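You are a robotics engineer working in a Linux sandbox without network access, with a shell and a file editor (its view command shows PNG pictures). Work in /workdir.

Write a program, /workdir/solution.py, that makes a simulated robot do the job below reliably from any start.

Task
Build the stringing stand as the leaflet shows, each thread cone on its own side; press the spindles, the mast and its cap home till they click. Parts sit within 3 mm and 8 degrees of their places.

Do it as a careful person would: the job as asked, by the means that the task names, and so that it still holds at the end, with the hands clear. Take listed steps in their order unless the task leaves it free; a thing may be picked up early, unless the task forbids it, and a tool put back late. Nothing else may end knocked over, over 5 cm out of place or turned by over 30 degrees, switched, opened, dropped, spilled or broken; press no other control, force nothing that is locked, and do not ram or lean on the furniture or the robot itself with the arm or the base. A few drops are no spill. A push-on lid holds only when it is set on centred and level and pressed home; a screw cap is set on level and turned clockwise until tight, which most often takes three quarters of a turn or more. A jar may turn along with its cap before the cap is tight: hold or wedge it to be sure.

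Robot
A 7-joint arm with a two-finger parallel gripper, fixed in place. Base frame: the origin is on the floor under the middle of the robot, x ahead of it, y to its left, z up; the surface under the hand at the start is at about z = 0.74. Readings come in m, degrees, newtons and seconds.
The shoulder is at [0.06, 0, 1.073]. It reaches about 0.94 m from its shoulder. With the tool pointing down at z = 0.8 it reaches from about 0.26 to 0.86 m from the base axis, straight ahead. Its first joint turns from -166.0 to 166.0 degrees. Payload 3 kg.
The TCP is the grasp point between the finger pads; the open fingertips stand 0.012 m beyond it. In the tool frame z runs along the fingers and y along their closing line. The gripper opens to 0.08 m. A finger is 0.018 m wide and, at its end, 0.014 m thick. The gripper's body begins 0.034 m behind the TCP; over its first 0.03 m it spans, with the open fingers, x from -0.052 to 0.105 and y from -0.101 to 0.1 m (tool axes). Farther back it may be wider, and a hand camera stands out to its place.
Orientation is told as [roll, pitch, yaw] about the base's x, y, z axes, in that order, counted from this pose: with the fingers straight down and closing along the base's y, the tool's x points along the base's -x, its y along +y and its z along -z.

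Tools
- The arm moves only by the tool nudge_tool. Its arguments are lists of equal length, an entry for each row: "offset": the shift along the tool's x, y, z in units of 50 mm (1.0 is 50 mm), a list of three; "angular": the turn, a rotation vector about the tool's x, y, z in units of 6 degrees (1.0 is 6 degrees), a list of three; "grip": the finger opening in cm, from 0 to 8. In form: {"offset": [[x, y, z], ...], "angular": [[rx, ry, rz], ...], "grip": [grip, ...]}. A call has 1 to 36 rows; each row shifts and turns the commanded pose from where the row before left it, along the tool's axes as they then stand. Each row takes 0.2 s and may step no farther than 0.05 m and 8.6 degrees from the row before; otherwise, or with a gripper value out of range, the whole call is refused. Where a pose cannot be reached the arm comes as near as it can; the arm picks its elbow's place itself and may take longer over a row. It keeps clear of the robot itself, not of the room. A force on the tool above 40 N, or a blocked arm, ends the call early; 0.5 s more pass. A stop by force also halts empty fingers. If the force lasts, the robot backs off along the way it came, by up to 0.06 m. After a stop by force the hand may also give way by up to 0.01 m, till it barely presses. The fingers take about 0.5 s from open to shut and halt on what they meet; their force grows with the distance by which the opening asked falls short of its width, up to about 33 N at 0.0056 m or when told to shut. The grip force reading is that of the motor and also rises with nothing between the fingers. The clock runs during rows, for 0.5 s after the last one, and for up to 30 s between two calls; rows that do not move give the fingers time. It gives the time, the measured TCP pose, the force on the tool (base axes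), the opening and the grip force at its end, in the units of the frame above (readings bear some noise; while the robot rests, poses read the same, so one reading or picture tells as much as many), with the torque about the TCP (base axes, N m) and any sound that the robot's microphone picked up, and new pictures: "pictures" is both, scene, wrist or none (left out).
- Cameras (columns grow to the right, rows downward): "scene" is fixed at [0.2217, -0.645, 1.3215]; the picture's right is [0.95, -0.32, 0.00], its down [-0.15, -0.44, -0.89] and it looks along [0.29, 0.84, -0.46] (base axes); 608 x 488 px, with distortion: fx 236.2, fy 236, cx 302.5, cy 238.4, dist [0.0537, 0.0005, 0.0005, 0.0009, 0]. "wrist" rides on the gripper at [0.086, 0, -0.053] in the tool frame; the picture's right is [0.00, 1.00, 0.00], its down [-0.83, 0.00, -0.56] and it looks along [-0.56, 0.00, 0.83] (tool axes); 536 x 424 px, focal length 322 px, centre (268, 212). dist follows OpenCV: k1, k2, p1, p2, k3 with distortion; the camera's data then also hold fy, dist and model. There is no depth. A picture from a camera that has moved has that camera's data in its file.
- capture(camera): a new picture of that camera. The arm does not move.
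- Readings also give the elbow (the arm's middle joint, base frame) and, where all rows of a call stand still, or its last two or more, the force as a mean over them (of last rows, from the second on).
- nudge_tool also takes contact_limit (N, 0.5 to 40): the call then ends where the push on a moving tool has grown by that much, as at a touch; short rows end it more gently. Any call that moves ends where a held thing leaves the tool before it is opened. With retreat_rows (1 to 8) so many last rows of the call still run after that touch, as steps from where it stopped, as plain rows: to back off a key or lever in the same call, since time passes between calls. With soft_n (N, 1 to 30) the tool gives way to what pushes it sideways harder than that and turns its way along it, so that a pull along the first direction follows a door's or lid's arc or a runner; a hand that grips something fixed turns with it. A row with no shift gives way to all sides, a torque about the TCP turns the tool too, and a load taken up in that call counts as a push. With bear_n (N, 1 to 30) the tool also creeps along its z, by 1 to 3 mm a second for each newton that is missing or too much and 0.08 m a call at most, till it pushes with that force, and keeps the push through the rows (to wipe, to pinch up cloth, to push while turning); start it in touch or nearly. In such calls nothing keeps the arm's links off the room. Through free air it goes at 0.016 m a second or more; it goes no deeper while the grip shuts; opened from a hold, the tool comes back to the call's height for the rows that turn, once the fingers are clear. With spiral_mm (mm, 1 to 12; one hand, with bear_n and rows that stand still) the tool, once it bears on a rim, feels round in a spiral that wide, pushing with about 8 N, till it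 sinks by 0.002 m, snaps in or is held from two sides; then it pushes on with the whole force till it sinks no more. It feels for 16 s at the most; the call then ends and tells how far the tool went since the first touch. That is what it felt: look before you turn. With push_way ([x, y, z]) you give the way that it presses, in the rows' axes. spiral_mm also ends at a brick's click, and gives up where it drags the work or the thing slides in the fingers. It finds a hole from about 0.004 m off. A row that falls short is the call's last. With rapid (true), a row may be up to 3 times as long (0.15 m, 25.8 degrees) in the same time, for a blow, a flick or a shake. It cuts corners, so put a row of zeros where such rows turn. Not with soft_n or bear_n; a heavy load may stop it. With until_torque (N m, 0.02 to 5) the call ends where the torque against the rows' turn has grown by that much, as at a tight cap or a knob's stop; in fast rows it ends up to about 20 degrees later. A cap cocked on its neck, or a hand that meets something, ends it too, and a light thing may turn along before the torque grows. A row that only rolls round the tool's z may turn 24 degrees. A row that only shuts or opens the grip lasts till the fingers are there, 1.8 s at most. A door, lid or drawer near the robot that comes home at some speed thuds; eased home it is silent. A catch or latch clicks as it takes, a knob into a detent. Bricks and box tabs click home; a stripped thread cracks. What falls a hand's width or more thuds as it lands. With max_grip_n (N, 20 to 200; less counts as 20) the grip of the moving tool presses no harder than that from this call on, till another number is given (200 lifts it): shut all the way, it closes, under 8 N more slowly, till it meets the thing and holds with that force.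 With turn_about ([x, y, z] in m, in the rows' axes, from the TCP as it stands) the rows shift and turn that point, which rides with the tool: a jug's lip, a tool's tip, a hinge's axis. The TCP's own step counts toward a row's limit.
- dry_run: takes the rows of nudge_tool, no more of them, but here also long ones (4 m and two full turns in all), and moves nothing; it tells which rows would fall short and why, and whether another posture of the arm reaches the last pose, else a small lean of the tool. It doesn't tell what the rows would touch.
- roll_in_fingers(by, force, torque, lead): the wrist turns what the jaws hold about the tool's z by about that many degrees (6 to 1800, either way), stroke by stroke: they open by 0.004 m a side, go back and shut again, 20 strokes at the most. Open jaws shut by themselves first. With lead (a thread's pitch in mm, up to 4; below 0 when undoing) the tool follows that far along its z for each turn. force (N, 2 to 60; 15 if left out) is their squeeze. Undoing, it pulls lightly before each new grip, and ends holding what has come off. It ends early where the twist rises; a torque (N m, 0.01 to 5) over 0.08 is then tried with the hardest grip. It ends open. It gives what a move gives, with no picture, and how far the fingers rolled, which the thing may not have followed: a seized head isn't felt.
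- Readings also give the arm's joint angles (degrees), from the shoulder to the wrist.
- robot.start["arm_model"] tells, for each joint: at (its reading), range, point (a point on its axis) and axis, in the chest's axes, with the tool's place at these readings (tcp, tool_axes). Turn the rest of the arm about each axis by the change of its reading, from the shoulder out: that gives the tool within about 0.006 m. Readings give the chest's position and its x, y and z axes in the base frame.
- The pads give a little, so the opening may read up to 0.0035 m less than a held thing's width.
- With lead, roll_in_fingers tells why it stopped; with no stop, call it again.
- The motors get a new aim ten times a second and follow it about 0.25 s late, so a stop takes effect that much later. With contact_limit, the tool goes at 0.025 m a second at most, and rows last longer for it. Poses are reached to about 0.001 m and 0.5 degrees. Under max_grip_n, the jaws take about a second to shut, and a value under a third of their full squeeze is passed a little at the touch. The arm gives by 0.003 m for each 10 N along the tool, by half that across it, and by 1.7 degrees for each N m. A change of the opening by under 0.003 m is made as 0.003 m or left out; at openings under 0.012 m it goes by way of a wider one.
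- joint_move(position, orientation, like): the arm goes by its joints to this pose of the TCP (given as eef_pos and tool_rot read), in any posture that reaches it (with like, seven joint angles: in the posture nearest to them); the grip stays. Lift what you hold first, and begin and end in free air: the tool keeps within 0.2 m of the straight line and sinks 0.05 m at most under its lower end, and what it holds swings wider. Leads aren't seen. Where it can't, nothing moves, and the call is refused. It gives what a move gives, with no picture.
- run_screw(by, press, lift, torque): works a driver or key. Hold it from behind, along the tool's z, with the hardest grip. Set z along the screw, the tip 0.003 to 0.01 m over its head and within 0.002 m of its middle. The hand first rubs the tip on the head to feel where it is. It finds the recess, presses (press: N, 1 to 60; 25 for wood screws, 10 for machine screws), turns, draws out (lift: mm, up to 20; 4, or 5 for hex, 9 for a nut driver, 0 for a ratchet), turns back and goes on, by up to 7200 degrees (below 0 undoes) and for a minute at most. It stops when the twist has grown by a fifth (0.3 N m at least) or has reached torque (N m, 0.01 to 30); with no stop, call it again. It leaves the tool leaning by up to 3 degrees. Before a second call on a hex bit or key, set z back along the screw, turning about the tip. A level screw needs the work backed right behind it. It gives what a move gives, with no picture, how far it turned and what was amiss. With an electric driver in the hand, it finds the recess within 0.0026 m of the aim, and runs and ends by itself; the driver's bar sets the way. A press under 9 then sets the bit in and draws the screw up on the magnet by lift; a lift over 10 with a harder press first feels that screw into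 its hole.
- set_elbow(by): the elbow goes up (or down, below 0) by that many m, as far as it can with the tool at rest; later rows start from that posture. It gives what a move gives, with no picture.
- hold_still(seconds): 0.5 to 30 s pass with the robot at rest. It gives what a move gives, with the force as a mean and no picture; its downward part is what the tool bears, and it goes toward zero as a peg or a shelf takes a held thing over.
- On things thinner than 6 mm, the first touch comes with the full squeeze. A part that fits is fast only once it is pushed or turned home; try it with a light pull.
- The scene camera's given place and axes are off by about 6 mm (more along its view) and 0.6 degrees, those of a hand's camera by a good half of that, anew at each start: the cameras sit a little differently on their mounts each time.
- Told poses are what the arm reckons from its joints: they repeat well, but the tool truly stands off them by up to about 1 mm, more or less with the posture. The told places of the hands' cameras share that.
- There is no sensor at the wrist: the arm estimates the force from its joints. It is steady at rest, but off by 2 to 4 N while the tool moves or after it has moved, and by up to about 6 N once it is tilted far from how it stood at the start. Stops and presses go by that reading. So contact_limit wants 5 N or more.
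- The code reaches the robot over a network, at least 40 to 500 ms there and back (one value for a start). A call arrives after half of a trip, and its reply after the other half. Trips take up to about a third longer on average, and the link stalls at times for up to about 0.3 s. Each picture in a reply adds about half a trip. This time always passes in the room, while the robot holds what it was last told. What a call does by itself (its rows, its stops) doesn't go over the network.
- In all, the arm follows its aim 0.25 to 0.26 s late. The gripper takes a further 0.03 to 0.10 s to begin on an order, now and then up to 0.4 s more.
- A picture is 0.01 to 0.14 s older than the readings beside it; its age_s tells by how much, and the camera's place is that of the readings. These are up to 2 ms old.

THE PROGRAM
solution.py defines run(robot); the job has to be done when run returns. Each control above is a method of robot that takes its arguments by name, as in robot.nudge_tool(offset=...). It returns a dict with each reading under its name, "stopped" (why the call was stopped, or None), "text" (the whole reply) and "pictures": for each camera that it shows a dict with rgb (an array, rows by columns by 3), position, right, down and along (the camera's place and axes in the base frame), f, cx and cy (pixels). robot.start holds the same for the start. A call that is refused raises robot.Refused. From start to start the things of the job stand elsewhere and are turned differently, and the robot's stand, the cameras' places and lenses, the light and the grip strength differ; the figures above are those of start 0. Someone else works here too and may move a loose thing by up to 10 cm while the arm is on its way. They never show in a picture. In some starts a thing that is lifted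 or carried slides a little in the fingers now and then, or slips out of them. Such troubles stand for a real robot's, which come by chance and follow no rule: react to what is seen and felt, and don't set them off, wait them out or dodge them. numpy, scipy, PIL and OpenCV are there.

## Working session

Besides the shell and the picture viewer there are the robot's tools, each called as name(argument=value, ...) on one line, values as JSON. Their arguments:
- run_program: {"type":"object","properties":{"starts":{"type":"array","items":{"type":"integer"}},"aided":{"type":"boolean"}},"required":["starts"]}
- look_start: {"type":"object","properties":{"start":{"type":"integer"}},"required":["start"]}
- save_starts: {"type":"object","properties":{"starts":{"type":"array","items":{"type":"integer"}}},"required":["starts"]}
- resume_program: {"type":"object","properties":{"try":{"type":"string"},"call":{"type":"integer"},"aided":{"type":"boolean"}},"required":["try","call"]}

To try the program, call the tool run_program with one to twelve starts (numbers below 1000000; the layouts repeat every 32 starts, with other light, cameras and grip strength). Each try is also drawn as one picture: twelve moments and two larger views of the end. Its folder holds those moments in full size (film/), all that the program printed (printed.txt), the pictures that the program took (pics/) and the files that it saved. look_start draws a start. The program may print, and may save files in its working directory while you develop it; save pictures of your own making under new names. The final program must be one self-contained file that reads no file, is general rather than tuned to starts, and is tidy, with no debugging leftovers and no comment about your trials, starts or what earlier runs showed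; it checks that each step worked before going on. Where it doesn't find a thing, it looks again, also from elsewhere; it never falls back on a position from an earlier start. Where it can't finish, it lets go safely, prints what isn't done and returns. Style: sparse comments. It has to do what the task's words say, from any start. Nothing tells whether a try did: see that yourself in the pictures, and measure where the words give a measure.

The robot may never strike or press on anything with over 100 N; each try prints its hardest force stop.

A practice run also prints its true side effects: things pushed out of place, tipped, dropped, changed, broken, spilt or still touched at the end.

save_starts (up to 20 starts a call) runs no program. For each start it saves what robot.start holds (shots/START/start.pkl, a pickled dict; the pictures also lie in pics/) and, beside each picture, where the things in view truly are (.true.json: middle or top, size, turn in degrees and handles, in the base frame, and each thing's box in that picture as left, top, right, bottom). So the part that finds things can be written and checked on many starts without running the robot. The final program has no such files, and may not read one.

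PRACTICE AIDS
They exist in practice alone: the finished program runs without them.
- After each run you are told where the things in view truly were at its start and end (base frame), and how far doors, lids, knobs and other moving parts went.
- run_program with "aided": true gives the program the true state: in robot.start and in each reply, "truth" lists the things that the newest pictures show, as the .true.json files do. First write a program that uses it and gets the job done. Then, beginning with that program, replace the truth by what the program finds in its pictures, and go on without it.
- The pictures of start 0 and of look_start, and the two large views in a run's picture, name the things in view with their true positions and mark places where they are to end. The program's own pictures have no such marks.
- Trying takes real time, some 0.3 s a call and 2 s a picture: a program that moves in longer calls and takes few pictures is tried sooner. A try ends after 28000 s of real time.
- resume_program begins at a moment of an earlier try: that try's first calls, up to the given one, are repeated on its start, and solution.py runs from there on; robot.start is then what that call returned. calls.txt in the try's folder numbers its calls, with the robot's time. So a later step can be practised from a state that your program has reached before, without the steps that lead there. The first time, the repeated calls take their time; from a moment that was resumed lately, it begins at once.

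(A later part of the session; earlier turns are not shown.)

```bash
cd /workdir && ls && cat mk.sh && wc -l src/*.py && cat src/00_head.py src/10_shapes.py
```

```text
dev
mk.sh
pics
runs
shots
solution.py
src
start0
tmp
cd /workdir; cat src/*.py "$@" > solution.py; python3 -c "import ast;ast.parse(open('/workdir/solution.py').read())"
  145 src/00_head.py
   89 src/10_shapes.py
  170 src/20_fit.py
  134 src/30_find.py
  249 src/40_arm.py
  154 src/50_bench.py
  136 src/60_plan.py
  396 src/70_job.py
 1473 total
"""Builds the stringing stand: spindles, seats, cones, mast, guide arm, cap and bead cup."""
from collections import namedtuple
from functools import cached_property

import cv2
import numpy as np
from scipy.spatial import ConvexHull
from scipy.spatial.transform import Rotation

TABLE = 0.74
SHOULDER = np.array([0.06, 0.0, 1.073])
UP = np.array([0.0, 0.0, 1.0])


class Trouble(Exception):
    """A step went wrong and has to be taken up again."""


class Slipped(Trouble):
    """The fingers have lost their hold."""


class Awry(Trouble):
    """A part has to be put down and taken anew."""


# ---------------------------------------------------------------- geometry

def frame(p=(0, 0, 0), R=None):
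    T = np.eye(4)
    T[:3, 3] = p
    if R is not None:
        T[:3, :3] = R
    return T


def turn(axis, degrees):
    return Rotation.from_rotvec(np.radians(degrees) * np.eye(3)["xyz".index(axis)]).as_matrix()


def standing(x, y, yaw=0.0, z=TABLE):
    return frame((x, y, z), turn("z", yaw))


def apply(T, points):
    return np.asarray(points) @ T[:3, :3].T + T[:3, 3]


def inverse(T):
    return frame(-T[:3, :3].T @ T[:3, 3], T[:3, :3].T)


def yaw_of(T):
    return np.degrees(np.arctan2(T[1, 0], T[0, 0]))


def upright(T):
    return T[2, 2] > 0.95


def wrap(degrees, period=360.0):
    return (degrees + period / 2) % period - period / 2


def bearing(p):
    return np.degrees(np.arctan2(p[..., 1], p[..., 0] - SHOULDER[0]))


def radius(p):
    return np.hypot(p[..., 0] - SHOULDER[0], p[..., 1])


def polar(r, degrees, z):
    a = np.radians(degrees)
    return np.stack(np.broadcast_arrays(SHOULDER[0] + r * np.cos(a), r * np.sin(a), z), -1)


def apart(a, b):
    return float(np.hypot(a[0] - b[0], a[1] - b[1]))


def circle(r, z, x=0.0, y=0.0, n=32):
    a = np.arange(n) * 2 * np.pi / n
    return np.stack([x + r * np.cos(a), y + r * np.sin(a), np.full(n, z)], 1)


def rectangle(x0, x1, y0, y1, z):
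    return np.array([[x0, y0, z], [x1, y0, z], [x1, y1, z], [x0, y1, z]], float)


def lattice(xs, ys, zs):
    return np.stack(np.meshgrid(xs, ys, zs, indexing="ij"), -1).reshape(-1, 3).astype(float)


class Solid:
    """A convex piece of a thing."""

    def __init__(self, points):
        self.points = points
        self.planes = np.unique(ConvexHull(points).equations.round(7), axis=0)
        self.middle = (points.min(0) + points.max(0)) / 2
        self.half = points.max(0) - self.middle

    def distance(self, points):
        """About how far the points are from this wedge, box or turned piece."""
        if len(self.points) < 8:
            return (points @ self.planes[:, :3].T + self.planes[:, 3]).max(1)
        d = np.abs(points - self.middle)
        if len(self.points) > 8:
            d[:, 0], d[:, 1] = np.hypot(d[:, 0], d[:, 1]), -1
        d -= self.half
        return np.linalg.norm(np.maximum(d, 0), axis=1) + np.minimum(d.max(1), 0)

    def hides(self, eye, points):
        """Which lines of sight from eye to the points pass through this piece."""
        normals, offsets = self.planes[:, :3], self.planes[:, 3] + 0.0003
        start = normals @ eye + offsets
        rate = (points - eye) @ normals.T
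        cross = -start / np.where(np.abs(rate) < 1e-12, 1e-12, rate)
        enter = np.where(rate <= -1e-12, cross, 0).max(1)
        leave = np.where(rate > -1e-12, cross, 1).min(1)
        return enter < leave


def box(x0, x1, y0, y1, z0, z1):
    return Solid(np.vstack([rectangle(x0, x1, y0, y1, z0), rectangle(x0, x1, y0, y1, z1)]))


def post(half, z0, z1):
    return box(-half, half, -half, half, z0, z1)


def lathe(*profile):
    return Solid(np.vstack([circle(r, z) for r, z in profile]))


class Shape:
    """Convex pieces, closed lines that show on faces looking up, and points that show its colour."""

    def __init__(self, solids, marks=(), core=None):
        self.solids, self.marks, self.core = solids, marks, core
        self.points = np.vstack([s.points for s in solids] or marks)
        self.low, self.high = self.points.min(0), self.points.max(0)
        self.middle = (self.low + self.high) / 2
        self.size = np.linalg.norm(self.points - self.middle, axis=1).max()


# ---------------------------------------------------------------- the things, each with its foot at the origin

DECK, SOCKET_X, SOCKET_Y, RING_Y = 0.026, 0.07, 0.02, -0.035


def on_leaflet(points):
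    """From across and up the leaning page to the leaflet's frame."""
    return points @ turn("x", 63.5).T


SHAPES = {
    "leaflet": Shape([Solid(np.array([[x, y, z] for x in (-0.21, 0.21)
                                      for y, z in ((0.001, 0.002), (0.132, 0.265), (0.193, 0.002))]))],
                     [on_leaflet(rectangle(0.041, 0.162, 0.0155, 0.084, 0.0005))],
                     on_leaflet(lattice([-0.19, -0.16, -0.04, -0.015, 0.015, 0.03, 0.175, 0.195], [0.02, 0.07], 0))),
    "base": Shape([box(-0.115, 0.115, -0.065, 0.065, 0.001, 0.0068), box(-0.115, 0.115, 0, 0.065, 0.001, DECK),
                   box(-0.115, -0.0363, -0.0198, 0.001, 0.001, DECK), box(0.0363, 0.115, -0.0198, 0.001, 0.001, DECK),
                   Solid(np.vstack([circle(0.0272, z, 0, RING_Y) for z in (0.0068, 0.0153)]))],
                  [np.array([[side * x, y, DECK] for side in (-1, 1)
                             for x, y in [(0.115, 0.065), (0.115, -0.0198), (0.0363, -0.0198), (0.0363, 0)][::side]]),
                   rectangle(-0.0053, 0.0053, SOCKET_Y - 0.0053, SOCKET_Y + 0.0053, DECK)]
                  + [circle(0.0048, DECK, side * SOCKET_X, SOCKET_Y, 16) for side in (-1, 1)]
                  + [circle(r, 0.0153, 0, RING_Y) for r in (0.0272, 0.0236)],
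                  lattice([-0.1, -0.045, 0.045, 0.1], [-0.05, 0, 0.05], 0.005)),
    "block": Shape([box(-0.085, 0.085, -0.035, 0.035, 0, 0.028)], [rectangle(-0.085, 0.085, -0.035, 0.035, 0.028)],
                   lattice([-0.072, -0.028, 0.028, 0.072], [-0.022, 0, 0.022], 0.024)),
    "spindle": Shape([lathe((0.003, 0), (0.0044, 0.002), (0.0044, 0.0153)),
                      lathe((0.0066, 0.0153), (0.0066, 0.093), (0.003, 0.1013))], [circle(0.003, 0.1013, n=12)],
                     lattice(0, 0, np.linspace(0.025, 0.09, 6))),
    "mast": Shape([post(0.0046, 0, 0.017), post(0.0073, 0.017, 0.1778), post(0.005, 0.1778, 0.1878),
                   lathe((0.0036, 0.1878), (0.0036, 0.197), (0.0027, 0.199))],
                  [rectangle(-0.0073, 0.0073, -0.0073, 0.0073, 0.1778), rectangle(-0.005, 0.005, -0.005, 0.005, 0.1878)],
                  lattice(0, 0, np.linspace(0.025, 0.17, 8))),
    "seat": Shape([lathe((0.0279, 0), (0.0281, 0.01)), lathe((0.0177, 0.01), (0.0097, 0.0216))],
                  [circle(0.0281, 0.01), circle(0.0072, 0.0216, n=16)], circle(0.02, 0.008, n=10)),
    "arm": Shape([box(-0.085, 0.085, -0.011, 0.011, 0, 0.012)],
                 [rectangle(-0.0054, 0.0054, -0.0054, 0.0054, 0.012)]
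                 + [circle(r, 0.0123, side * SOCKET_X, n=16) for side in (-1, 1) for r in (0.0063, 0.0029)],
                 lattice([-0.055, -0.035, -0.015, 0.015, 0.035, 0.055], [-0.003, 0.003], 0.01)),
    "cap": Shape([lathe((0.012, 0), (0.012, 0.0155), (0.0092, 0.0186))], [circle(0.0092, 0.0186)],
                 circle(0.005, 0.01, n=6)),
    "cup": Shape([lathe((0.022, 0), (0.022, 0.0108)), lathe((0.0209, 0.006), (0.0259, 0.0157), (0.0261, 0.0261))],
                 [circle(0.0261, 0.0261), circle(0.0246, 0.0272), circle(0.0229, 0.0261)], circle(0.017, 0.016, n=10)),
}
SHAPES["lime"] = SHAPES["violet"] = Shape(
    [lathe((0.0296, 0), (0.0313, 0.0043), (0.023, 0.0146)), lathe((0.0228, 0.0126), (0.0232, 0.0981), (0.0148, 0.11)),
     lathe((0.0148, 0.108), (0.0131, 0.1172))], [circle(0.0131, 0.1172)],
    np.vstack([circle(0.0195, z, n=6) for z in (0.04, 0.07, 0.095)]))

# Log colour against the table's (red less green, blue less green, brightness) and how far it may stray.
PAINT = {
    "leaflet": ((-0.09, 0.2, 0.15), (0.1, 0.1, 0.6)),
    "base": ((-0.52, 0.3, -0.45), (0.2, 0.2, 0.7)),
    "lime": ((-0.62, -1.4, -1.0), (0.3, 0.5, 0.9)),
    "violet": ((0.5, 1.35, -0.9), (0.3, 0.45, 0.9)),
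    "arm": ((0.68, 0.62, -0.05), (0.28, 0.25, 0.7)),
    "block": ((0.17, -0.17, -0.2), (0.09, 0.14, 0.6)),
    "seat": ((-0.13, 0.27, -1.1), (0.13, 0.14, 0.5)),
    "cap": ((-0.13, 0.26, -0.95), (0.13, 0.14, 0.5)),
    "cup": ((-0.08, 0.16, 0.15), (0.09, 0.1, 0.5)),
    "spindle": ((-0.06, 0.13, 0.05), (0.12, 0.14, 0.6)),
    "mast": ((-0.05, 0.1, -0.2), (0.2, 0.25, 0.8)),
}
PERIOD = {"leaflet": 360, "base": 360, "block": 180, "arm": 180, "mast": 90}

# How a part lies once it has fallen over.
FALLEN = {"spindle": [frame((-0.05, 0, 0.0066), turn("y", 90))], "mast": [frame((-0.1, 0, 0.0073), turn("y", 90))],
          "lime": [frame((-0.055, 0, 0.0316), turn("y", 94.9))], "violet": [frame((-0.055, 0, 0.0316), turn("y", 94.9))]}


def finger(side):
    """A finger's pieces, in the tool's axes from the face of its pad."""
    pad = [(0, 0.0094), (0.014, 0.0094), (0, -0.0061), (0.0078, -0.0061), (0.0135, -0.0061)]
    stem = [(0.0082, -0.0061), (0.0145, -0.0061), (0.017, -0.024), (0.026, -0.024), (0.017, -0.04), (0.028, -0.04)]
    return Shape([Solid(np.array([[x, side * y, z] for x in (-0.0076, front) for y, z in piece]))
                  for front, piece in ((0.0088, pad), (0.0096, stem))])


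def pad_borders(side):
    """The lines that bound a finger's black pad, in the tool's axes turned over."""
    lines = [[(8.8, 1.5, 9.4), (8.8, 8.4, 9.4)], [(8.9, 9.35, 7.8), (9.1, 9.35, -4.8)],
             [(7.9, 7.95, -6.2), (-5.9, 7.95, -6.2)], [(-7.65, 7, -6.25), (-7.65, 1.9, -6.25)]]
    return Shape([], list(np.array(lines) * [-0.001, 0.001 * side, -0.001]))


FINGERS = {side: finger(side) for side in (-1, 1)}
PAD_BORDERS = {side: pad_borders(side) for side in (-1, 1)}
```

```bash
cd /workdir && cat src/20_fit.py src/30_find.py
```

```text
# ---------------------------------------------------------------- pictures and edge fitting

class View:
    """A picture of the hand's camera, with the hand as it stood."""

    def __init__(self, picture, tool, opening, mount):
        self.rgb = np.asarray(picture["rgb"], np.float32)
        self.height, self.width = self.rgb.shape[:2]
        axes = np.stack([picture["right"], picture["down"], picture["along"]], 1)
        self.told = frame(apply(tool, CAMERA), Rotation.from_matrix(axes).as_matrix())
        self.f = picture["f"]
        self.centre = np.array([picture["cx"], picture["cy"]]) - 0.5
        self.tool, self.opening = tool, opening
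        self.remount(mount)
        soft = cv2.GaussianBlur(self.rgb, (0, 0), 1.0)
        self.level = np.log(soft + 8)
        self.gx = cv2.Sobel(np.log(soft + 25), cv2.CV_32F, 1, 0, scale=0.125)
        self.gy = cv2.Sobel(np.log(soft + 25), cv2.CV_32F, 0, 1, scale=0.125)

    @cached_property
    def edges(self):
        """For eight directions of the normal, how clearly an edge shows near each pixel."""
        normals = circle(1, 0, n=16)[:8, :2].astype(np.float32)
        return np.stack([cv2.GaussianBlur(cv2.dilate(clearness(self.gx, self.gy, *n), np.ones((3, 3), np.uint8)), (0, 0), 1)
                         for n in normals])

    @cached_property
    def free(self):
        """The pixels that show neither the border nor a finger."""
        mask = np.pad(np.ones((self.height - 2, self.width - 2), np.uint8), 1)
        for shape, T in self.fingers():
            for solid in shape.solids:
                cv2.fillConvexPoly(mask, cv2.convexHull(self.project(apply(T, solid.points)).astype(np.int32)), 0)
        return cv2.erode(mask, np.ones((7, 7), np.uint8)) > 0

    def remount(self, mount):
        self.pose = self.told @ frame(mount[:3], Rotation.from_rotvec(mount[3:]).as_matrix())
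        self.eye = self.pose[:3, 3]

    def local(self, points):
        return (points - self.eye) @ self.pose[:3, :3]

    def project(self, points):
        q = self.local(points)
        return self.centre + self.f * q[..., :2] / np.maximum(q[..., 2:], 0.01)

    def on_plane(self, pixels, z):
        flat = (np.asarray(pixels, float) - self.centre) / self.f
        rays = np.concatenate([flat, np.ones_like(flat[..., :1])], -1) @ self.pose[:3, :3].T
        return self.eye + rays * (z - self.eye[2]) / np.minimum(rays[..., 2:], -0.05)

    def inside(self, pixels, border=4):
        return ((pixels > border) & (pixels < np.array([self.width, self.height]) - 1 - border)).all(-1)

    def fingers(self):
        return [(FINGERS[side], self.tool @ frame((0, side * self.opening / 2, 0))) for side in (-1, 1)]

    def pads(self):
        return [(self, PAD_BORDERS[side], self.tool @ frame((0, side * self.opening / 2, 0), turn("y", 180)), [])
                for side in (-1, 1)]

    def sees(self, points, blockers):
        seen = self.inside(self.project(points)) & (self.local(points)[:, 2] > 0.02)
        for shape, T in list(blockers) + self.fingers():
            if not seen.any():
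                break
            back = inverse(T)
            eye, local = apply(back, self.eye), apply(back, points)
            rays = local - eye
            along = np.clip(rays @ (shape.middle - eye) / (rays ** 2).sum(1), 0, 1)
            near = seen & (np.linalg.norm(eye + along[:, None] * rays - shape.middle, axis=1) < shape.size)
            if near.any():
                seen[near] = ~np.any([s.hides(eye, local[near]) for s in shape.solids], 0)
        return seen


def sample(image, pixels):
    grid = np.asarray(pixels, np.float32).reshape(len(pixels), -1, 2)
    out = cv2.remap(image, grid, None, cv2.INTER_LINEAR, borderMode=cv2.BORDER_REPLICATE)
    return out.reshape(pixels.shape[:-1] + image.shape[2:])


def spaced(loop, pixels, step):
    """Points along a closed line, evenly spaced in the picture, and the line's normals there."""
    sides = np.roll(pixels, -1, 0) - pixels
    lengths = np.linalg.norm(sides, axis=1) + 1e-9
    ends = np.cumsum(lengths)
    count = int(np.clip(ends[-1] / step, 6, 400 / step))
    at = (np.arange(count) + 0.5) * ends[-1] / count
    i = np.searchsorted(ends, at)
    part = 1 - (ends[i] - at) / lengths[i]
    points = loop[i] + part[:, None] * (np.roll(loop, -1, 0)[i] - loop[i])
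    return points, np.stack([sides[i, 1], -sides[i, 0]], 1) / lengths[i, None]


def outline(view, shape, T, blockers=(), step=2.5):
    """Points on the visible edges, in the thing's frame, and the edges' normals in the picture."""
    loops = []
    for solid in shape.solids:
        hull = cv2.convexHull(view.project(apply(T, solid.points)).astype(np.float32), returnPoints=False)
        loops.append(solid.points[hull[:, 0]])
    eye = apply(inverse(T), view.eye)
    loops += [mark for mark in shape.marks if eye[2] > mark[0, 2] + 0.01]
    lines = [spaced(loop, view.project(apply(T, loop)), step) for loop in loops]
    points, normals = (np.vstack(part) for part in zip(*lines))
    seen = view.sees(apply(T, points), [(shape, T), *blockers])
    return points[seen], normals[seen]


def clearness(gx, gy, nx, ny):
    """How clearly these gradients show an edge with this normal, from 0 to 1."""
    across = np.linalg.norm(gx * nx + gy * ny, axis=-1)
    along = np.linalg.norm(gx * ny - gy * nx, axis=-1)
    clear = np.maximum(across - 1.5 * along, 0)
    return clear / (clear + 0.04)


def find_edges(view, pixels, normals, width):
    """The nearest clear edge along each normal: its offset in pixels and its weight."""
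    steps = np.arange(-width - 2, width + 2.01, 0.5)
    tangents = normals[:, ::-1] * [1, -1]
    line = pixels[:, None] + steps[None, :, None] * normals[:, None]
    profile = sum(sample(view.rgb, line + k * tangents[:, None]) for k in (-1, 0, 1)) / 3
    slope = cv2.filter2D(profile, -1, np.array([[-1, -2, -1.5, 0, 1.5, 2, 1]], np.float32) / 8.5)
    slope = np.linalg.norm(slope, axis=2)
    peaks = (slope >= np.roll(slope, 1, 1)) & (slope >= np.roll(slope, -1, 1)) & (np.abs(steps) <= width)
    i = (peaks * np.sqrt(slope) * np.exp(-0.7 * (steps / width) ** 2)).argmax(1)
    rows = np.arange(len(i))
    before, peak, after = slope[rows, i - 1], slope[rows, i], slope[rows, (i + 1) % len(steps)]
    offsets = steps[i] + 0.25 * (before - after) / np.minimum(before - 2 * peak + after, -1e-6)
    spots = pixels + offsets[:, None] * normals
    weights = clearness(sample(view.gx, spots), sample(view.gy, spots), normals[:, :1], normals[:, 1:]) * peaks[rows, i]
    return np.where(weights > 0, offsets, 0), weights


def fit_edges(scene, spread, widths=(4, 2.5, 1.5, 1.5), start=None):
    """Finds the parameters v for which scene(v), a list of (view, shape, pose, blockers), meets the
    edges in the pictures. spread is the prior's width for each parameter. Also gives the support."""
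    spread = np.asarray(spread, float)
    v = np.zeros(len(spread)) if start is None else np.array(start, float)
    support = 0.0
    for width in widths:
        found = []
        for view, shape, T, blockers in scene(v):
            points, normals = outline(view, shape, T, blockers)
            if len(points) == 0:
                found.append((points, normals, normals, np.zeros(0)))
                continue
            pixels = view.project(apply(T, points))
            offsets, weights = find_edges(view, pixels, normals, width)
            found.append((points, normals, pixels + offsets[:, None] * normals, weights))
        weights = np.concatenate([f[3] for f in found])
        if len(weights) < 10:
            return v, 0.0

        def misses(u):
            return np.concatenate([((view.project(apply(T, f[0])) - f[2]) * f[1]).sum(1)
                                   for (view, _, T, _), f in zip(scene(u), found)])

        miss = misses(v)
        J = np.stack([(misses(v + d) - miss) / 0.01 for d in np.diag(spread) * 0.01], 1)
        change = np.zeros(len(v))
        for _ in range(5):
            w = weights / (1 + ((miss + J @ change) / (0.3 * width)) ** 2)
            change = np.linalg.solve(J.T @ (J * w[:, None]) + np.eye(len(v)), -J.T @ (w * miss) - v / spread)
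        v = v + change * spread
        support = float(np.mean(weights * np.exp(-(miss + J @ change) ** 2)))
    return v, support


# ---------------------------------------------------------------- finding things

def table_colour(views):
    pixels = lattice(np.arange(10, 530, 8), np.arange(10, 310, 8), 0)[:, :2]
    levels = [sample(view.level, pixels)[np.abs(radius(view.on_plane(pixels, TABLE)) - 0.55) < 0.2] for view in views]
    return np.median(np.vstack(levels), 0)


def likeness(level, kind):
    """How well log colours, told against the table's, match this kind of thing, from 0 to 1."""
    mean, width = np.array(PAINT[kind], np.float32)
    colour = np.stack([level[..., 0] - level[..., 1], level[..., 2] - level[..., 1], level.mean(-1)], -1)
    return np.exp(-0.5 * (((colour - mean) / width) ** 2).sum(-1)).astype(np.float32)


def surround(view, shape, T):
    """Points on the table that show just outside a thing's silhouette."""
    pixels = np.clip(view.project(apply(T, shape.points)), -600, 1100)
    grown = (pixels[:, None] + circle(7, 0, n=8)[:, :2]).reshape(-1, 2)
    hull = cv2.convexHull(grown.astype(np.float32))[:, 0]
    return view.on_plane(spaced(hull, hull, 10)[0], TABLE)


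def look_up(view, images, points, shifts, layer=0):
    """The images' mean over the points that are in sight, for each shift of them, and their share."""
    pixels = view.project(points + shifts[:, None]).round().astype(int)
    columns, rows = np.clip(pixels[..., 0], 0, view.width - 1), np.clip(pixels[..., 1], 0, view.height - 1)
    seen = view.free[rows, columns]
    return (images[layer, rows, columns] * seen).sum(1) / np.maximum(seen.sum(1), 1), seen.mean(1)


def edge_match(view, shape, T, shifts, step):
    """How well a thing's outline meets the edges in the picture, for each shift, and the share in sight."""
    points, normals = outline(view, shape, T, step=step)
    if len(points) < 10:
        return np.zeros(len(shifts)), 0
    layers = np.round(np.arctan2(normals[:, 1], normals[:, 0]) * 8 / np.pi).astype(int) % 8
    return look_up(view, view.edges, apply(T, points), shifts, layers)


def colour_match(view, paint, shape, T, shifts):
    inner, share = look_up(view, paint[None], apply(T, shape.core), shifts)
    match = inner * (share > 0.45)
    likely = match > 0.35
    if likely.any():
        match[likely] -= 0.7 * look_up(view, paint[None], surround(view, shape, T), shifts[likely])[0]
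    return match * likely


def refine(view, kind, T, blockers, riders=(), slack=0.004):
    """Shifts and turns a thing on the table till it meets the edges. Gives the support and the pose."""
    shape = SHAPES[kind]
    middle = apply(T, shape.middle)
    members = [(shape, T), *riders]

    def change(v):
        return frame(middle) @ standing(*v, 0) @ frame(-middle)

    def scene(v):
        moved = [(s, change(v) @ U) for s, U in members]
        return [(view, s, U, [*blockers, *moved]) for s, U in moved]

    width = np.clip(slack * view.f / np.linalg.norm(middle - view.eye), 3, 10)
    turning = 4 if kind in PERIOD or abs(T[2, 2]) < 0.95 else 0.01
    v, support = fit_edges(scene, [1.5 * slack, 1.5 * slack, turning], np.geomspace(width, 1.5, 4))
    return support, change(v) @ T


def search(view, kind, table, blockers, rest, centre=None, keep=4):
    """Where the picture shows this kind of thing resting on the table: (merit, pose), the best first."""
    shape, paint = SHAPES[kind], likeness(view.level - table, kind)
    pixel = (view.eye[2] - TABLE) / view.f
    step = (5 if shape.size > 0.1 else 3.5) * pixel
    centre, reach = (view.on_plane(view.centre, TABLE), 0.5) if centre is None else (centre, 0.15)
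    ticks = np.arange(-reach, reach, step)
    spots = lattice(centre[0] + ticks, centre[1] + ticks, 0)
    core = apply(rest, shape.core)
    height = TABLE + core[:, 2].mean()
    blur = max(np.ptp(core[:, :2], axis=0).min() / 2, 0.004) / pixel
    near = cv2.GaussianBlur(cv2.dilate(paint, np.ones((5, 5), np.uint8)), (0, 0), 0.7 * blur)
    spots = spots[(np.abs(radius(spots) - 0.6) < 0.38) & (look_up(view, near[None], UP[None] * height, spots)[0] > 0.3)]
    spots = spots[view.sees(spots + UP * height, blockers)]
    period = 360 if abs(rest[2, 2]) < 0.95 else PERIOD.get(kind, 1)
    yaws = np.arange(0, period, min(np.degrees(1.3 * step / shape.size), 20))
    cells = np.floor(spots[:, :2] / (0.2 if shape.size > 0.08 else 0.1)) @ [1, 100]
    found = []
    for cell in np.unique(cells):
        here = spots[cells == cell]
        middle = here.mean(0)
        for yaw in yaws:
            if kind == "leaflet" and abs(wrap(yaw + 90 - bearing(middle))) > 45:
                continue
            T = standing(*middle[:2], yaw) @ rest
            colour = colour_match(view, paint, shape, T, here - middle)
            shifts, colour = (here - middle)[colour > 0.25], colour[colour > 0.25]
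            if len(shifts) == 0:
                continue
            edges, share = edge_match(view, shape, T, shifts, max(3, 0.15 * shape.size / step))
            merit = edges ** 2 * colour * share
            found += [(merit[i], frame(shifts[i]) @ T) for i in np.argsort(-merit)[:6]]
    found.sort(key=lambda f: -f[0])
    tried, results = [], []
    for _, T in found:
        if len(tried) == keep:
            break
        if all(apart(T[:3, 3], U[:3, 3]) > 3 * step or np.abs(T[:3, :3] - U[:3, :3]).max() > 0.3 for U in tried):
            tried.append(T)
            support, T = refine(view, kind, T, blockers, slack=step)
            results.append((support * colour_match(view, paint, shape, T, np.zeros((1, 3)))[0], T))
    return sorted(results, key=lambda f: -f[0])


def fit_in_hand(view, shape, place, slack):
    """Fits a part between the pads, starting from this place in the tool's frame."""
    def changed(v):
        return frame(v[:3], Rotation.from_rotvec(v[3:], degrees=True).as_matrix()) @ place

    v, support = fit_edges(lambda v: [(view, shape, view.tool @ changed(v), [])],
                           [0.0008 * slack, 0.0004, 0.0005 * slack, 0.8, 1.5 * slack, 0.8], (5, 3, 2, 1.5, 1.5))
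    return support, changed(v)


def slid_places(view, shape, place, keep=4):
    """Places to which a part may have slid or swung between the pads, the likeliest first."""
    offsets = lattice(np.arange(-0.012, 0.0121, 0.0012), 0, np.arange(-0.004, 0.0041, 0.001))
    found = []
    for swing in np.arange(-24, 25, 3):
        for slide in (0, 0.009, 0.018, 0.027):
            moved = frame((0, 0, slide)) @ frame(R=turn("y", swing)) @ place
            match = edge_match(view, shape, view.tool @ moved, offsets @ view.tool[:3, :3].T, 4)[0]
            found.append((match.max(), frame(offsets[match.argmax()]) @ moved))
    return [moved for _, moved in sorted(found, key=lambda f: -f[0])[:keep]]
```

```bash
cd /workdir && cat src/40_arm.py src/50_bench.py
```

```text
# ---------------------------------------------------------------- reach and clearance

HAND_DOWN = np.diag([-1.0, 1.0, -1.0])
CAMERA = np.array([0.086, 0.0, -0.053])
CAMERA_ALONG = np.array([-0.562, 0.0, 0.827])


def orientation(yaw, pitch, roll=0.0):
    """The tool's axes. With pitch above zero the hand leans away from its camera."""
    angles = np.stack(np.broadcast_arrays(roll, pitch, yaw), -1)
    matrices = Rotation.from_euler("xyz", angles.reshape(-1, 3), degrees=True).as_matrix()
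    return matrices.reshape(angles.shape[:-1] + (3, 3)) @ HAND_DOWN


def unit(v):
    return v / (np.linalg.norm(v, axis=-1, keepdims=True) + 1e-12)


def posture(poses):
    """For poses (x, y, z, yaw, pitch): how easily the arm reaches them (out of reach below 0, at ease
    from 1), and balls (x, y, z, radius) that cover its wrist and forearm."""
    def heading(degrees, slope):
        return polar(np.cos(slope), degrees, np.sin(slope)) - SHOULDER * [1, 1, 0]

    upper, fore = 0.3266, 0.3928
    p, R = poses[:, :3], orientation(poses[:, 3], poses[:, 4])
    z = R[:, :, 2]
    corner = p - 0.207 * z
    left = heading(bearing(p) + 90, 0.0)
    ahead = np.cross(z, left)
    in_plane = np.abs((z * left).sum(1)) < 0.02
    out = unit(ahead)
    for _ in range(8):
        wrist = corner - 0.088 * out
        span = np.linalg.norm(wrist - SHOULDER, axis=1)
        bend = np.arccos(np.clip((span ** 2 + fore ** 2 - upper ** 2) / (2 * span * fore), -1, 1))
        slope = np.arctan2(wrist[:, 2] - SHOULDER[2], radius(wrist)) - bend - np.radians(12.1)
        # The elbow yields a little, so the wrist swings as if the forearm were flatter.
        flatter = heading(bearing(wrist), slope + np.radians(8))
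        out = unit(np.where(in_plane[:, None], ahead, flatter - (flatter * z).sum(1, keepdims=True) * z))
    forearm, side = heading(bearing(wrist), slope), np.cross(out, z)
    flex = np.degrees(np.arctan2((flatter * out).sum(1), (flatter * z).sum(1)))
    swing = np.degrees(np.arccos(np.clip((out * unit(ahead)).sum(1), -1, 1)))
    nominal = poses[:, 3] - bearing(p)
    twist = nominal + wrap(np.degrees(np.arctan2(-(R[:, :, 0] * side).sum(1), -(R[:, :, 0] * out).sum(1))) - nominal)
    ease = np.min([(0.7165 - span) / 0.03, (span - 0.21) / 0.07, (flex + 16) / 50, (90 - swing) / 40,
                   (twist + 110) / 25, (202 - twist) / 20], 0)
    centres = np.stack([corner, wrist, wrist + 0.06 * side, wrist - 0.06 * side, wrist - 0.1 * forearm, wrist - 0.2 * forearm], 1)
    radii = np.broadcast_to([0.052, 0.055, 0.055, 0.055, 0.06, 0.06], centres.shape[:2])
    return ease, np.concatenate([centres, radii[..., None]], 2)


def hand_balls(opening):
    balls = [(x, y, -0.044, 0.010) for x in (-0.011, 0.011) for y in np.linspace(-0.093, 0.093, 15)]
    balls += [(0, y, -0.066, 0.027) for y in np.linspace(-0.077, 0.077, 9)]
    balls += [(0, y, -0.096, 0.032) for y in np.linspace(-0.072, 0.072, 7)]
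    balls += [(0, 0, z, 0.046) for z in (-0.115, -0.14, -0.17)] + [(0, -0.06, -0.13, 0.032)]
    balls += [(-0.042, y, z, 0.012) for y in (-0.014, 0, 0.014) for z in (-0.052, -0.068, -0.084)]
    balls += [(0.089, y, -0.06, 0.02) for y in (-0.008, 0.008)] + [(0.04, 0, -0.09, 0.013), (0.06, 0, -0.078, 0.013)]
    for side in (-1, 1):
        y = opening / 2
        balls += [(x, side * (y + 0.0075), z, 0.0065) for x in (-0.003, 0.003) for z in (0.0055, -0.004)]
        balls += [(0, side * (y + 0.014), z, 0.012) for z in (-0.015, -0.028)]
    return np.array(balls, float)


def thing_balls(shape, T):
    """Balls that cover a thing at pose T."""
    balls = []
    for solid in shape.solids:
        size = max(solid.half.min(), min(np.median(solid.half), 0.012))
        spans = np.maximum(solid.half - size, 0)
        centres = solid.middle + lattice(*[np.linspace(-span, span, int(np.ceil(1.5 * span / size - 0.2)) + 1) for span in spans])
        balls += [[*centre, 1.15 * size] for centre in apply(T, centres)]
    return np.array(balls)


def room_around(shape, T, obstacles):
    """The least distance from a thing at pose T to the obstacles."""
    def one_way(a, A, b, B):
        points = apply(inverse(B) @ A, np.vstack([a.points, a.core]))
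        return min(solid.distance(points).min() for solid in b.solids)

    return min(min(one_way(shape, T, *other), one_way(*other, shape, T)) for other in obstacles)


def clearance(poses, balls, obstacles, links=None):
    """For each pose, the gap from the balls (tool frame) to each obstacle, and each ball's height."""
    centres = np.einsum("nij,bj->nbi", orientation(poses[:, 3], poses[:, 4]), balls[:, :3]) + poses[:, None, :3]
    radii = np.broadcast_to(balls[:, 3], centres.shape[:2])
    heights = centres[..., 2] - radii - TABLE
    if links is not None:
        centres, radii = np.concatenate([centres, links[..., :3]], 1), np.concatenate([radii, links[..., 3]], 1)
    gaps = np.full((len(poses), len(obstacles) + 1), 0.06)
    for i, (shape, T) in enumerate(obstacles):
        near = ((centres - apply(T, shape.middle)) ** 2).sum(-1) < (radii + shape.size + 0.06) ** 2
        if near.any():
            local = apply(inverse(T), centres[near])
            gap = np.full(radii.shape, 0.06)
            gap[near] = np.min([s.distance(local) for s in shape.solids], 0) - radii[near]
            gaps[:, i] = gap.min(1)
    return gaps, heights


def between(a, b, step=0.04, turn_step=7.0):
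    """Poses from a (left out) to b, on an arc round the robot."""
    count = int(np.ceil(max(np.linalg.norm(b[:3] - a[:3]) / step * 1.1, np.abs(b[3:] - a[3:]).sum() / turn_step, 1)))
    s = np.arange(1, count + 1)[:, None] / count
    poses = a + s * (b - a)
    s = s[:, 0]
    poses[:, :3] = polar(radius(a) + s * (radius(b) - radius(a)), bearing(a) + s * (bearing(b) - bearing(a)), poses[:, 2])
    return poses


def raised(pose, by):
    return pose + np.array([0, 0, by, 0, 0])


def strain(poses, rise, opening, obstacles):
    """What it costs to come straight down to each pose from that far above it; inf where it can't be done."""
    balls = hand_balls(opening)
    levels = np.linspace(0, rise, int(rise / 0.02) + 2)
    stack = np.vstack([raised(poses, level) for level in levels])
    ease, links = posture(stack)
    gaps, heights = clearance(stack, balls, obstacles, links)
    gaps[:, -1] = heights[:, balls[:, 2] < -0.03].min(1)
    ease, gaps = ease.reshape(len(levels), -1).min(0), gaps.reshape(len(levels), len(poses), -1).min(0)
    cost = 6 * np.exp(-ease.clip(0) / 0.3) + 12 * np.exp(-gaps.clip(0) / 0.006).sum(1)
    return np.where((ease > 0) & (gaps.min(1) > 0.0015), cost, np.inf)


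def plan_route(start, goal, balls, obstacles, least_height):
    """Waypoints up, across and down; the way across is drawn in or out where the reach asks for it."""
    def at(pose, r, z):
        return np.array([*polar(r, bearing(pose), z), *pose[3:]])

    def fault(points, ease_wanted, gap_wanted):
        poses = np.vstack([between(a, b, 0.02) for a, b in zip(points, points[1:])])
        ease, links = posture(poses)
        return max(ease_wanted - ease.min(), 0) * 0.05 + max(gap_wanted - clearance(poses, balls, obstacles, links)[0].min(), 0)

    def exits(pose, z):
        """Ways from a pose to that height, with their faults."""
        own, z = radius(pose), max(z, pose[2])
        ease = min(posture(pose[None])[0][0] - 0.05, 0.5)
        gap = min(clearance(pose[None], balls, obstacles)[0].min() - 0.002, 0.025)
        ways = []
        for r in [own] + [r for r in (0.8, 0.72, 0.64, 0.56, 0.48) if abs(r - own) > 0.03]:
            tries = [[at(pose, own, level), at(pose, r, z)] for level in (z, (z + pose[2]) / 2, pose[2])]
            ways.append(min(((fault([pose, *way], ease, gap) + 0.0005 * i, abs(r - own), way) for i, way in enumerate(tries)),
                            key=lambda way: way[0]))
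        return ways

    ends = np.array([start, goal])
    lowest = max(ends[:, 2].min(), (ends[:, 2] + least_height - clearance(ends, balls, [])[1].min(1)).max())
    ease = min(posture(ends)[0].min() - 0.05, 0.5)
    gap = min(clearance(ends, balls, obstacles)[0].min() - 0.002, 0.025)
    best = (0.02, None)
    for z in lowest + np.arange(0, 0.3, 0.04):
        downs = exits(goal, z)
        pairs = [(up[0] + down[0], up[1] + down[1], up[2], down[2]) for up in exits(start, z) for down in downs]
        for wrong, _, up, down in sorted(pairs, key=lambda pair: 100 * pair[0] + pair[1]):
            if wrong < best[0]:
                wrong += fault([up[1], down[1]], ease, gap)
            if wrong < best[0]:
                best = (wrong, [*up, *down[::-1], goal])
            if wrong < 0.0025:
                return best[1]
    if best[1] is None:
        raise Trouble("no clear way for the arm")
    return best[1]


# ---------------------------------------------------------------- the arm

class Arm:
    def __init__(self, robot):
        self.robot = robot
        self.state = robot.start
        self.grip = 0.08
        self.least_opening = 0.0
        self.sounds = ""

    @property
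    def position(self):
        return np.array(self.state["eef_pos"], float)

    @property
    def tool(self):
        roll, pitch, yaw = self.state["tool_rot"]
        return frame(self.position, orientation(yaw, pitch, roll))

    frame = tool

    @property
    def pose(self):
        _, pitch, yaw = self.state["tool_rot"]
        joints = self.state["joint angles"]
        rough = bearing(self.position) - joints[6] - joints[4] * np.cos(np.radians(joints[5]))
        return np.array([*self.position, rough + wrap(yaw - rough), pitch])

    @property
    def opening(self):
        return self.state["gripper_width"]

    @property
    def force(self):
        return np.array(self.state["ft_force"], float)

    def take(self, reply):
        self.state = reply
        self.sounds += " ".join(line for line in reply["text"].splitlines() if line.startswith("heard"))
        if self.opening < self.least_opening:
            self.least_opening = 0.0
            raise Slipped("it slipped in the fingers")
        return reply["stopped"] is None and "out of reach" not in reply["text"]

    def follow(self, poses, **options):
        """Runs through the poses, from where the tool is measured to be. False if it stopped early."""
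        for first in range(0, len(poses), 36):
            chunk = poses[first:first + 36]
            places = np.vstack([self.position, chunk[:, :3]])
            axes = np.concatenate([self.tool[None, :3, :3], orientation(chunk[:, 3], chunk[:, 4])])
            shifts = np.einsum("nji,nj->ni", axes[:-1], np.diff(places, axis=0))
            turns = Rotation.from_matrix(axes[:-1].transpose(0, 2, 1) @ axes[1:]).as_rotvec(degrees=True)
            shifts *= np.minimum(1, 0.0495 / (np.linalg.norm(shifts, axis=1, keepdims=True) + 1e-12))
            turns *= np.minimum(1, 8.5 / (np.linalg.norm(turns, axis=1, keepdims=True) + 1e-12))
            if not self.take(self.robot.nudge_tool(offset=(shifts / 0.05).tolist(), angular=(turns / 6).tolist(),
                                                   grip=[self.grip * 100] * len(chunk), **options)):
                return False
        return True

    def move(self, *waypoints, step=0.04, **options):
        points = [self.pose, *waypoints]
        legs = [between(a, b, step) for a, b in zip(points, points[1:]) if np.abs(a - b).max() > 1e-6]
        return self.follow(np.vstack(legs), **options) if legs else True

    def shift(self, by, rows=1, **options):
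        """Shifts the commanded pose, whatever load the tool is under."""
        rows = max(rows, int(np.linalg.norm(by) / 0.04) + 1)
        row = (self.tool[:3, :3].T @ by / rows / 0.05).tolist()
        return self.take(self.robot.nudge_tool(offset=[row] * rows, angular=[[0.0] * 3] * rows,
                                               grip=[self.grip * 100] * rows, **options))

        self.grip = float(np.clip(opening, 0, 0.08))
        self.shift(np.zeros(3), rows=2)


# ---------------------------------------------------------------- what stands where

WANTED = {"leaflet": 1, "base": 1, "lime": 1, "violet": 1, "arm": 1, "seat": 2, "block": 1, "cap": 1, "cup": 1}
LEAST_MERIT = 0.15
IN_BLOCK = [("spindle", frame((-0.055, 0, 0.013))), ("spindle", frame((0, 0, 0.013))), ("mast", frame((0.055, 0, 0.011)))]


class Thing:
    """Its place is told in its carrier's frame, or in the robot's if it lies loose."""

    def __init__(self, kind, place, carrier=None):
        self.kind, self.shape, self.place, self.carrier = kind, SHAPES[kind], place, carrier
        self.gripped = None
        self.fell = False

    @property
    def pose(self):
        return self.place if self.carrier is None else self.carrier.frame @ self.place

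    frame = pose

    @property
    def middle(self):
        return apply(self.pose, self.shape.middle)


def models(things):
    return [(thing.shape, thing.pose) for thing in things]


class Bench:
    def __init__(self, arm):
        self.arm = arm
        self.things = []
        self.mount = np.zeros(6)
        self.table = None

    def of(self, kind):
        return [thing for thing in self.things if thing.kind == kind]

    def on(self, carrier):
        return [thing for thing in self.things if thing.carrier is carrier]

    def others(self, *but):
        return models(thing for thing in self.things if thing not in but)

    def missing(self):
        return [kind for kind, count in WANTED.items() if len(self.of(kind)) < count]

    def look(self):
        picture = self.arm.robot.capture(camera="wrist")["pictures"]["wrist"]
        return View(picture, self.arm.tool, self.arm.opening, self.mount)

    def judge(self, view, kind, T, blockers, riders=()):
        """The share of a thing that this picture should show, its merit there, and its pose."""
        shape = SHAPES[kind]
        seen = view.sees(apply(T, shape.core), [*blockers, *riders])
        if seen.mean() < 0.3:
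            return 0.0, 0.0, T
        support, T = refine(view, kind, T, blockers, riders)
        inner = sample(view.level, view.project(apply(T, shape.core[seen])))
        around = np.median(sample(view.level, view.project(surround(view, shape, T))), 0)
        return seen.mean(), support * max(likeness(inner - table, kind).mean() for table in (self.table, around)), T

    def locate(self, views, kind, blockers, rests=(np.eye(4),), centre=None, riders=()):
        """The pose that these pictures agree on best, or None. Riders are told in the thing's frame."""
        found = [f for view in views for rest in rests for f in search(view, kind, self.table, blockers, rest, centre)]
        found = [(merit, T) for merit, T in sorted(found, key=lambda f: -f[0]) if merit > 0.08 and not any(
            min(s.distance(apply(inverse(U) @ T, SHAPES[kind].core)).min() for s in shape.solids) < 0.003
            for shape, U in blockers)]
        best = (LEAST_MERIT, None)
        for merit, T in found[:6]:
            for T in [T, T @ frame(R=turn("z", 180))] if riders else [T]:
                carried = [(shape, T @ place) for shape, place in riders]
                shares, merits, poses = zip(*[self.judge(view, kind, T, blockers, carried) for view in views])
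                weights = np.square(shares)
                agreed = np.sqrt(merit * np.dot(weights, merits) / (weights.sum() + 0.2))
                if agreed > best[0]:
                    best = (agreed, poses[np.argmax(weights * merits)])
        return best[1]

    def take_stock(self, views):
        for kind in self.missing():
            riders = [(SHAPES[rider], place) for rider, place in IN_BLOCK] if kind == "block" else ()
            while kind in self.missing() and (T := self.locate(views, kind, self.others(), riders=riders)) is not None:
                thing = Thing(kind, T)
                self.things += [thing] + [Thing(rider, place, thing) for rider, place in IN_BLOCK if riders]

    def check(self, view, thing):
        """Brings a loose thing's place up to date. False if it isn't there, None if this picture can't tell."""
        riders = self.on(thing)
        share, merit, T = self.judge(view, thing.kind, thing.pose, self.others(thing, *riders), models(riders))
        if share < 0.5:
            return None
        if merit > LEAST_MERIT:
            thing.place = T
        return bool(merit > LEAST_MERIT)

    def find_again(self, view, thing, nearby):
        riders = self.on(thing)
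        rests = [np.eye(4)] * (thing.kind in WANTED) + FALLEN.get(thing.kind, []) * thing.fell
        T = self.locate([view], thing.kind, self.others(thing, *riders), rests, thing.middle if nearby else None,
                        [(rider.shape, rider.place) for rider in riders])
        if T is not None:
            thing.place = T
        return T is not None

    def calibrate(self, views, base):
        """Finds how the camera truly sits on the hand, from the base seen from several sides and then the fingers too."""
        def scene(v, with_pads=False):
            for view in views:
                view.remount(v[3:])
            pads = [pad for view in views for pad in view.pads()] if with_pads else []
            return [(view, SHAPES["base"], base @ standing(*v[:3], 0), []) for view in views] + pads

        spread = [0.01, 0.01, 2] + [0.004] * 6
        v = fit_edges(scene, spread, (12, 9, 6, 4, 2.5, 1.5))[0]
        v, support = fit_edges(lambda v: scene(v, True), spread, (7, 5, 3, 2, 1.5, 1.5), start=v)
        if support > 0.45:
            self.mount = v[3:]
        return support > 0.45

    def fit_base(self, view):
        """The base's pose in a near picture, with its height left a little free, or None if it isn't there."""
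        base = self.of("base")[0]
        riders = self.on(base)
        rest = self.others(base, *riders)

        def scene(v):
            T = base.place @ standing(*v)
            members = [(base.shape, T)] + [(rider.shape, T @ rider.place) for rider in riders]
            return [(view, shape, U, members + rest) for shape, U in members]

        v, support = fit_edges(scene, [0.003, 0.003, 1, 0.001], (8, 5, 3, 2, 1.5))
        return base.place @ standing(*v) if support > 0.33 else None

    def fit_near(self, view, thing):
        """Where a near picture shows a thing, within some millimetres of its known place."""
        ticks = np.linspace(-0.008, 0.008, 17)
        shifts = lattice(ticks, ticks, 0)
        best = shifts[edge_match(view, thing.shape, thing.pose, shifts, 4)[0].argmax()]
        fits = [refine(view, thing.kind, frame(shift) @ thing.pose, self.others(thing), slack=0.002) for shift in (0 * UP, best)]
        return max(fits, key=lambda fit: fit[0])

    def fit_held(self, view, part):
        """Brings the place of a part in the fingers up to date; it may have slid or swung."""
        support, part.place = fit_in_hand(view, part.shape, part.gripped, 1)
        better, place = max((fit_in_hand(view, part.shape, start, 3) for start in slid_places(view, part.shape, part.place)),
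                            key=lambda fit: fit[0])
        if better > support + 0.07:
            support, part.place, part.gripped = better, place, place
        return support
```

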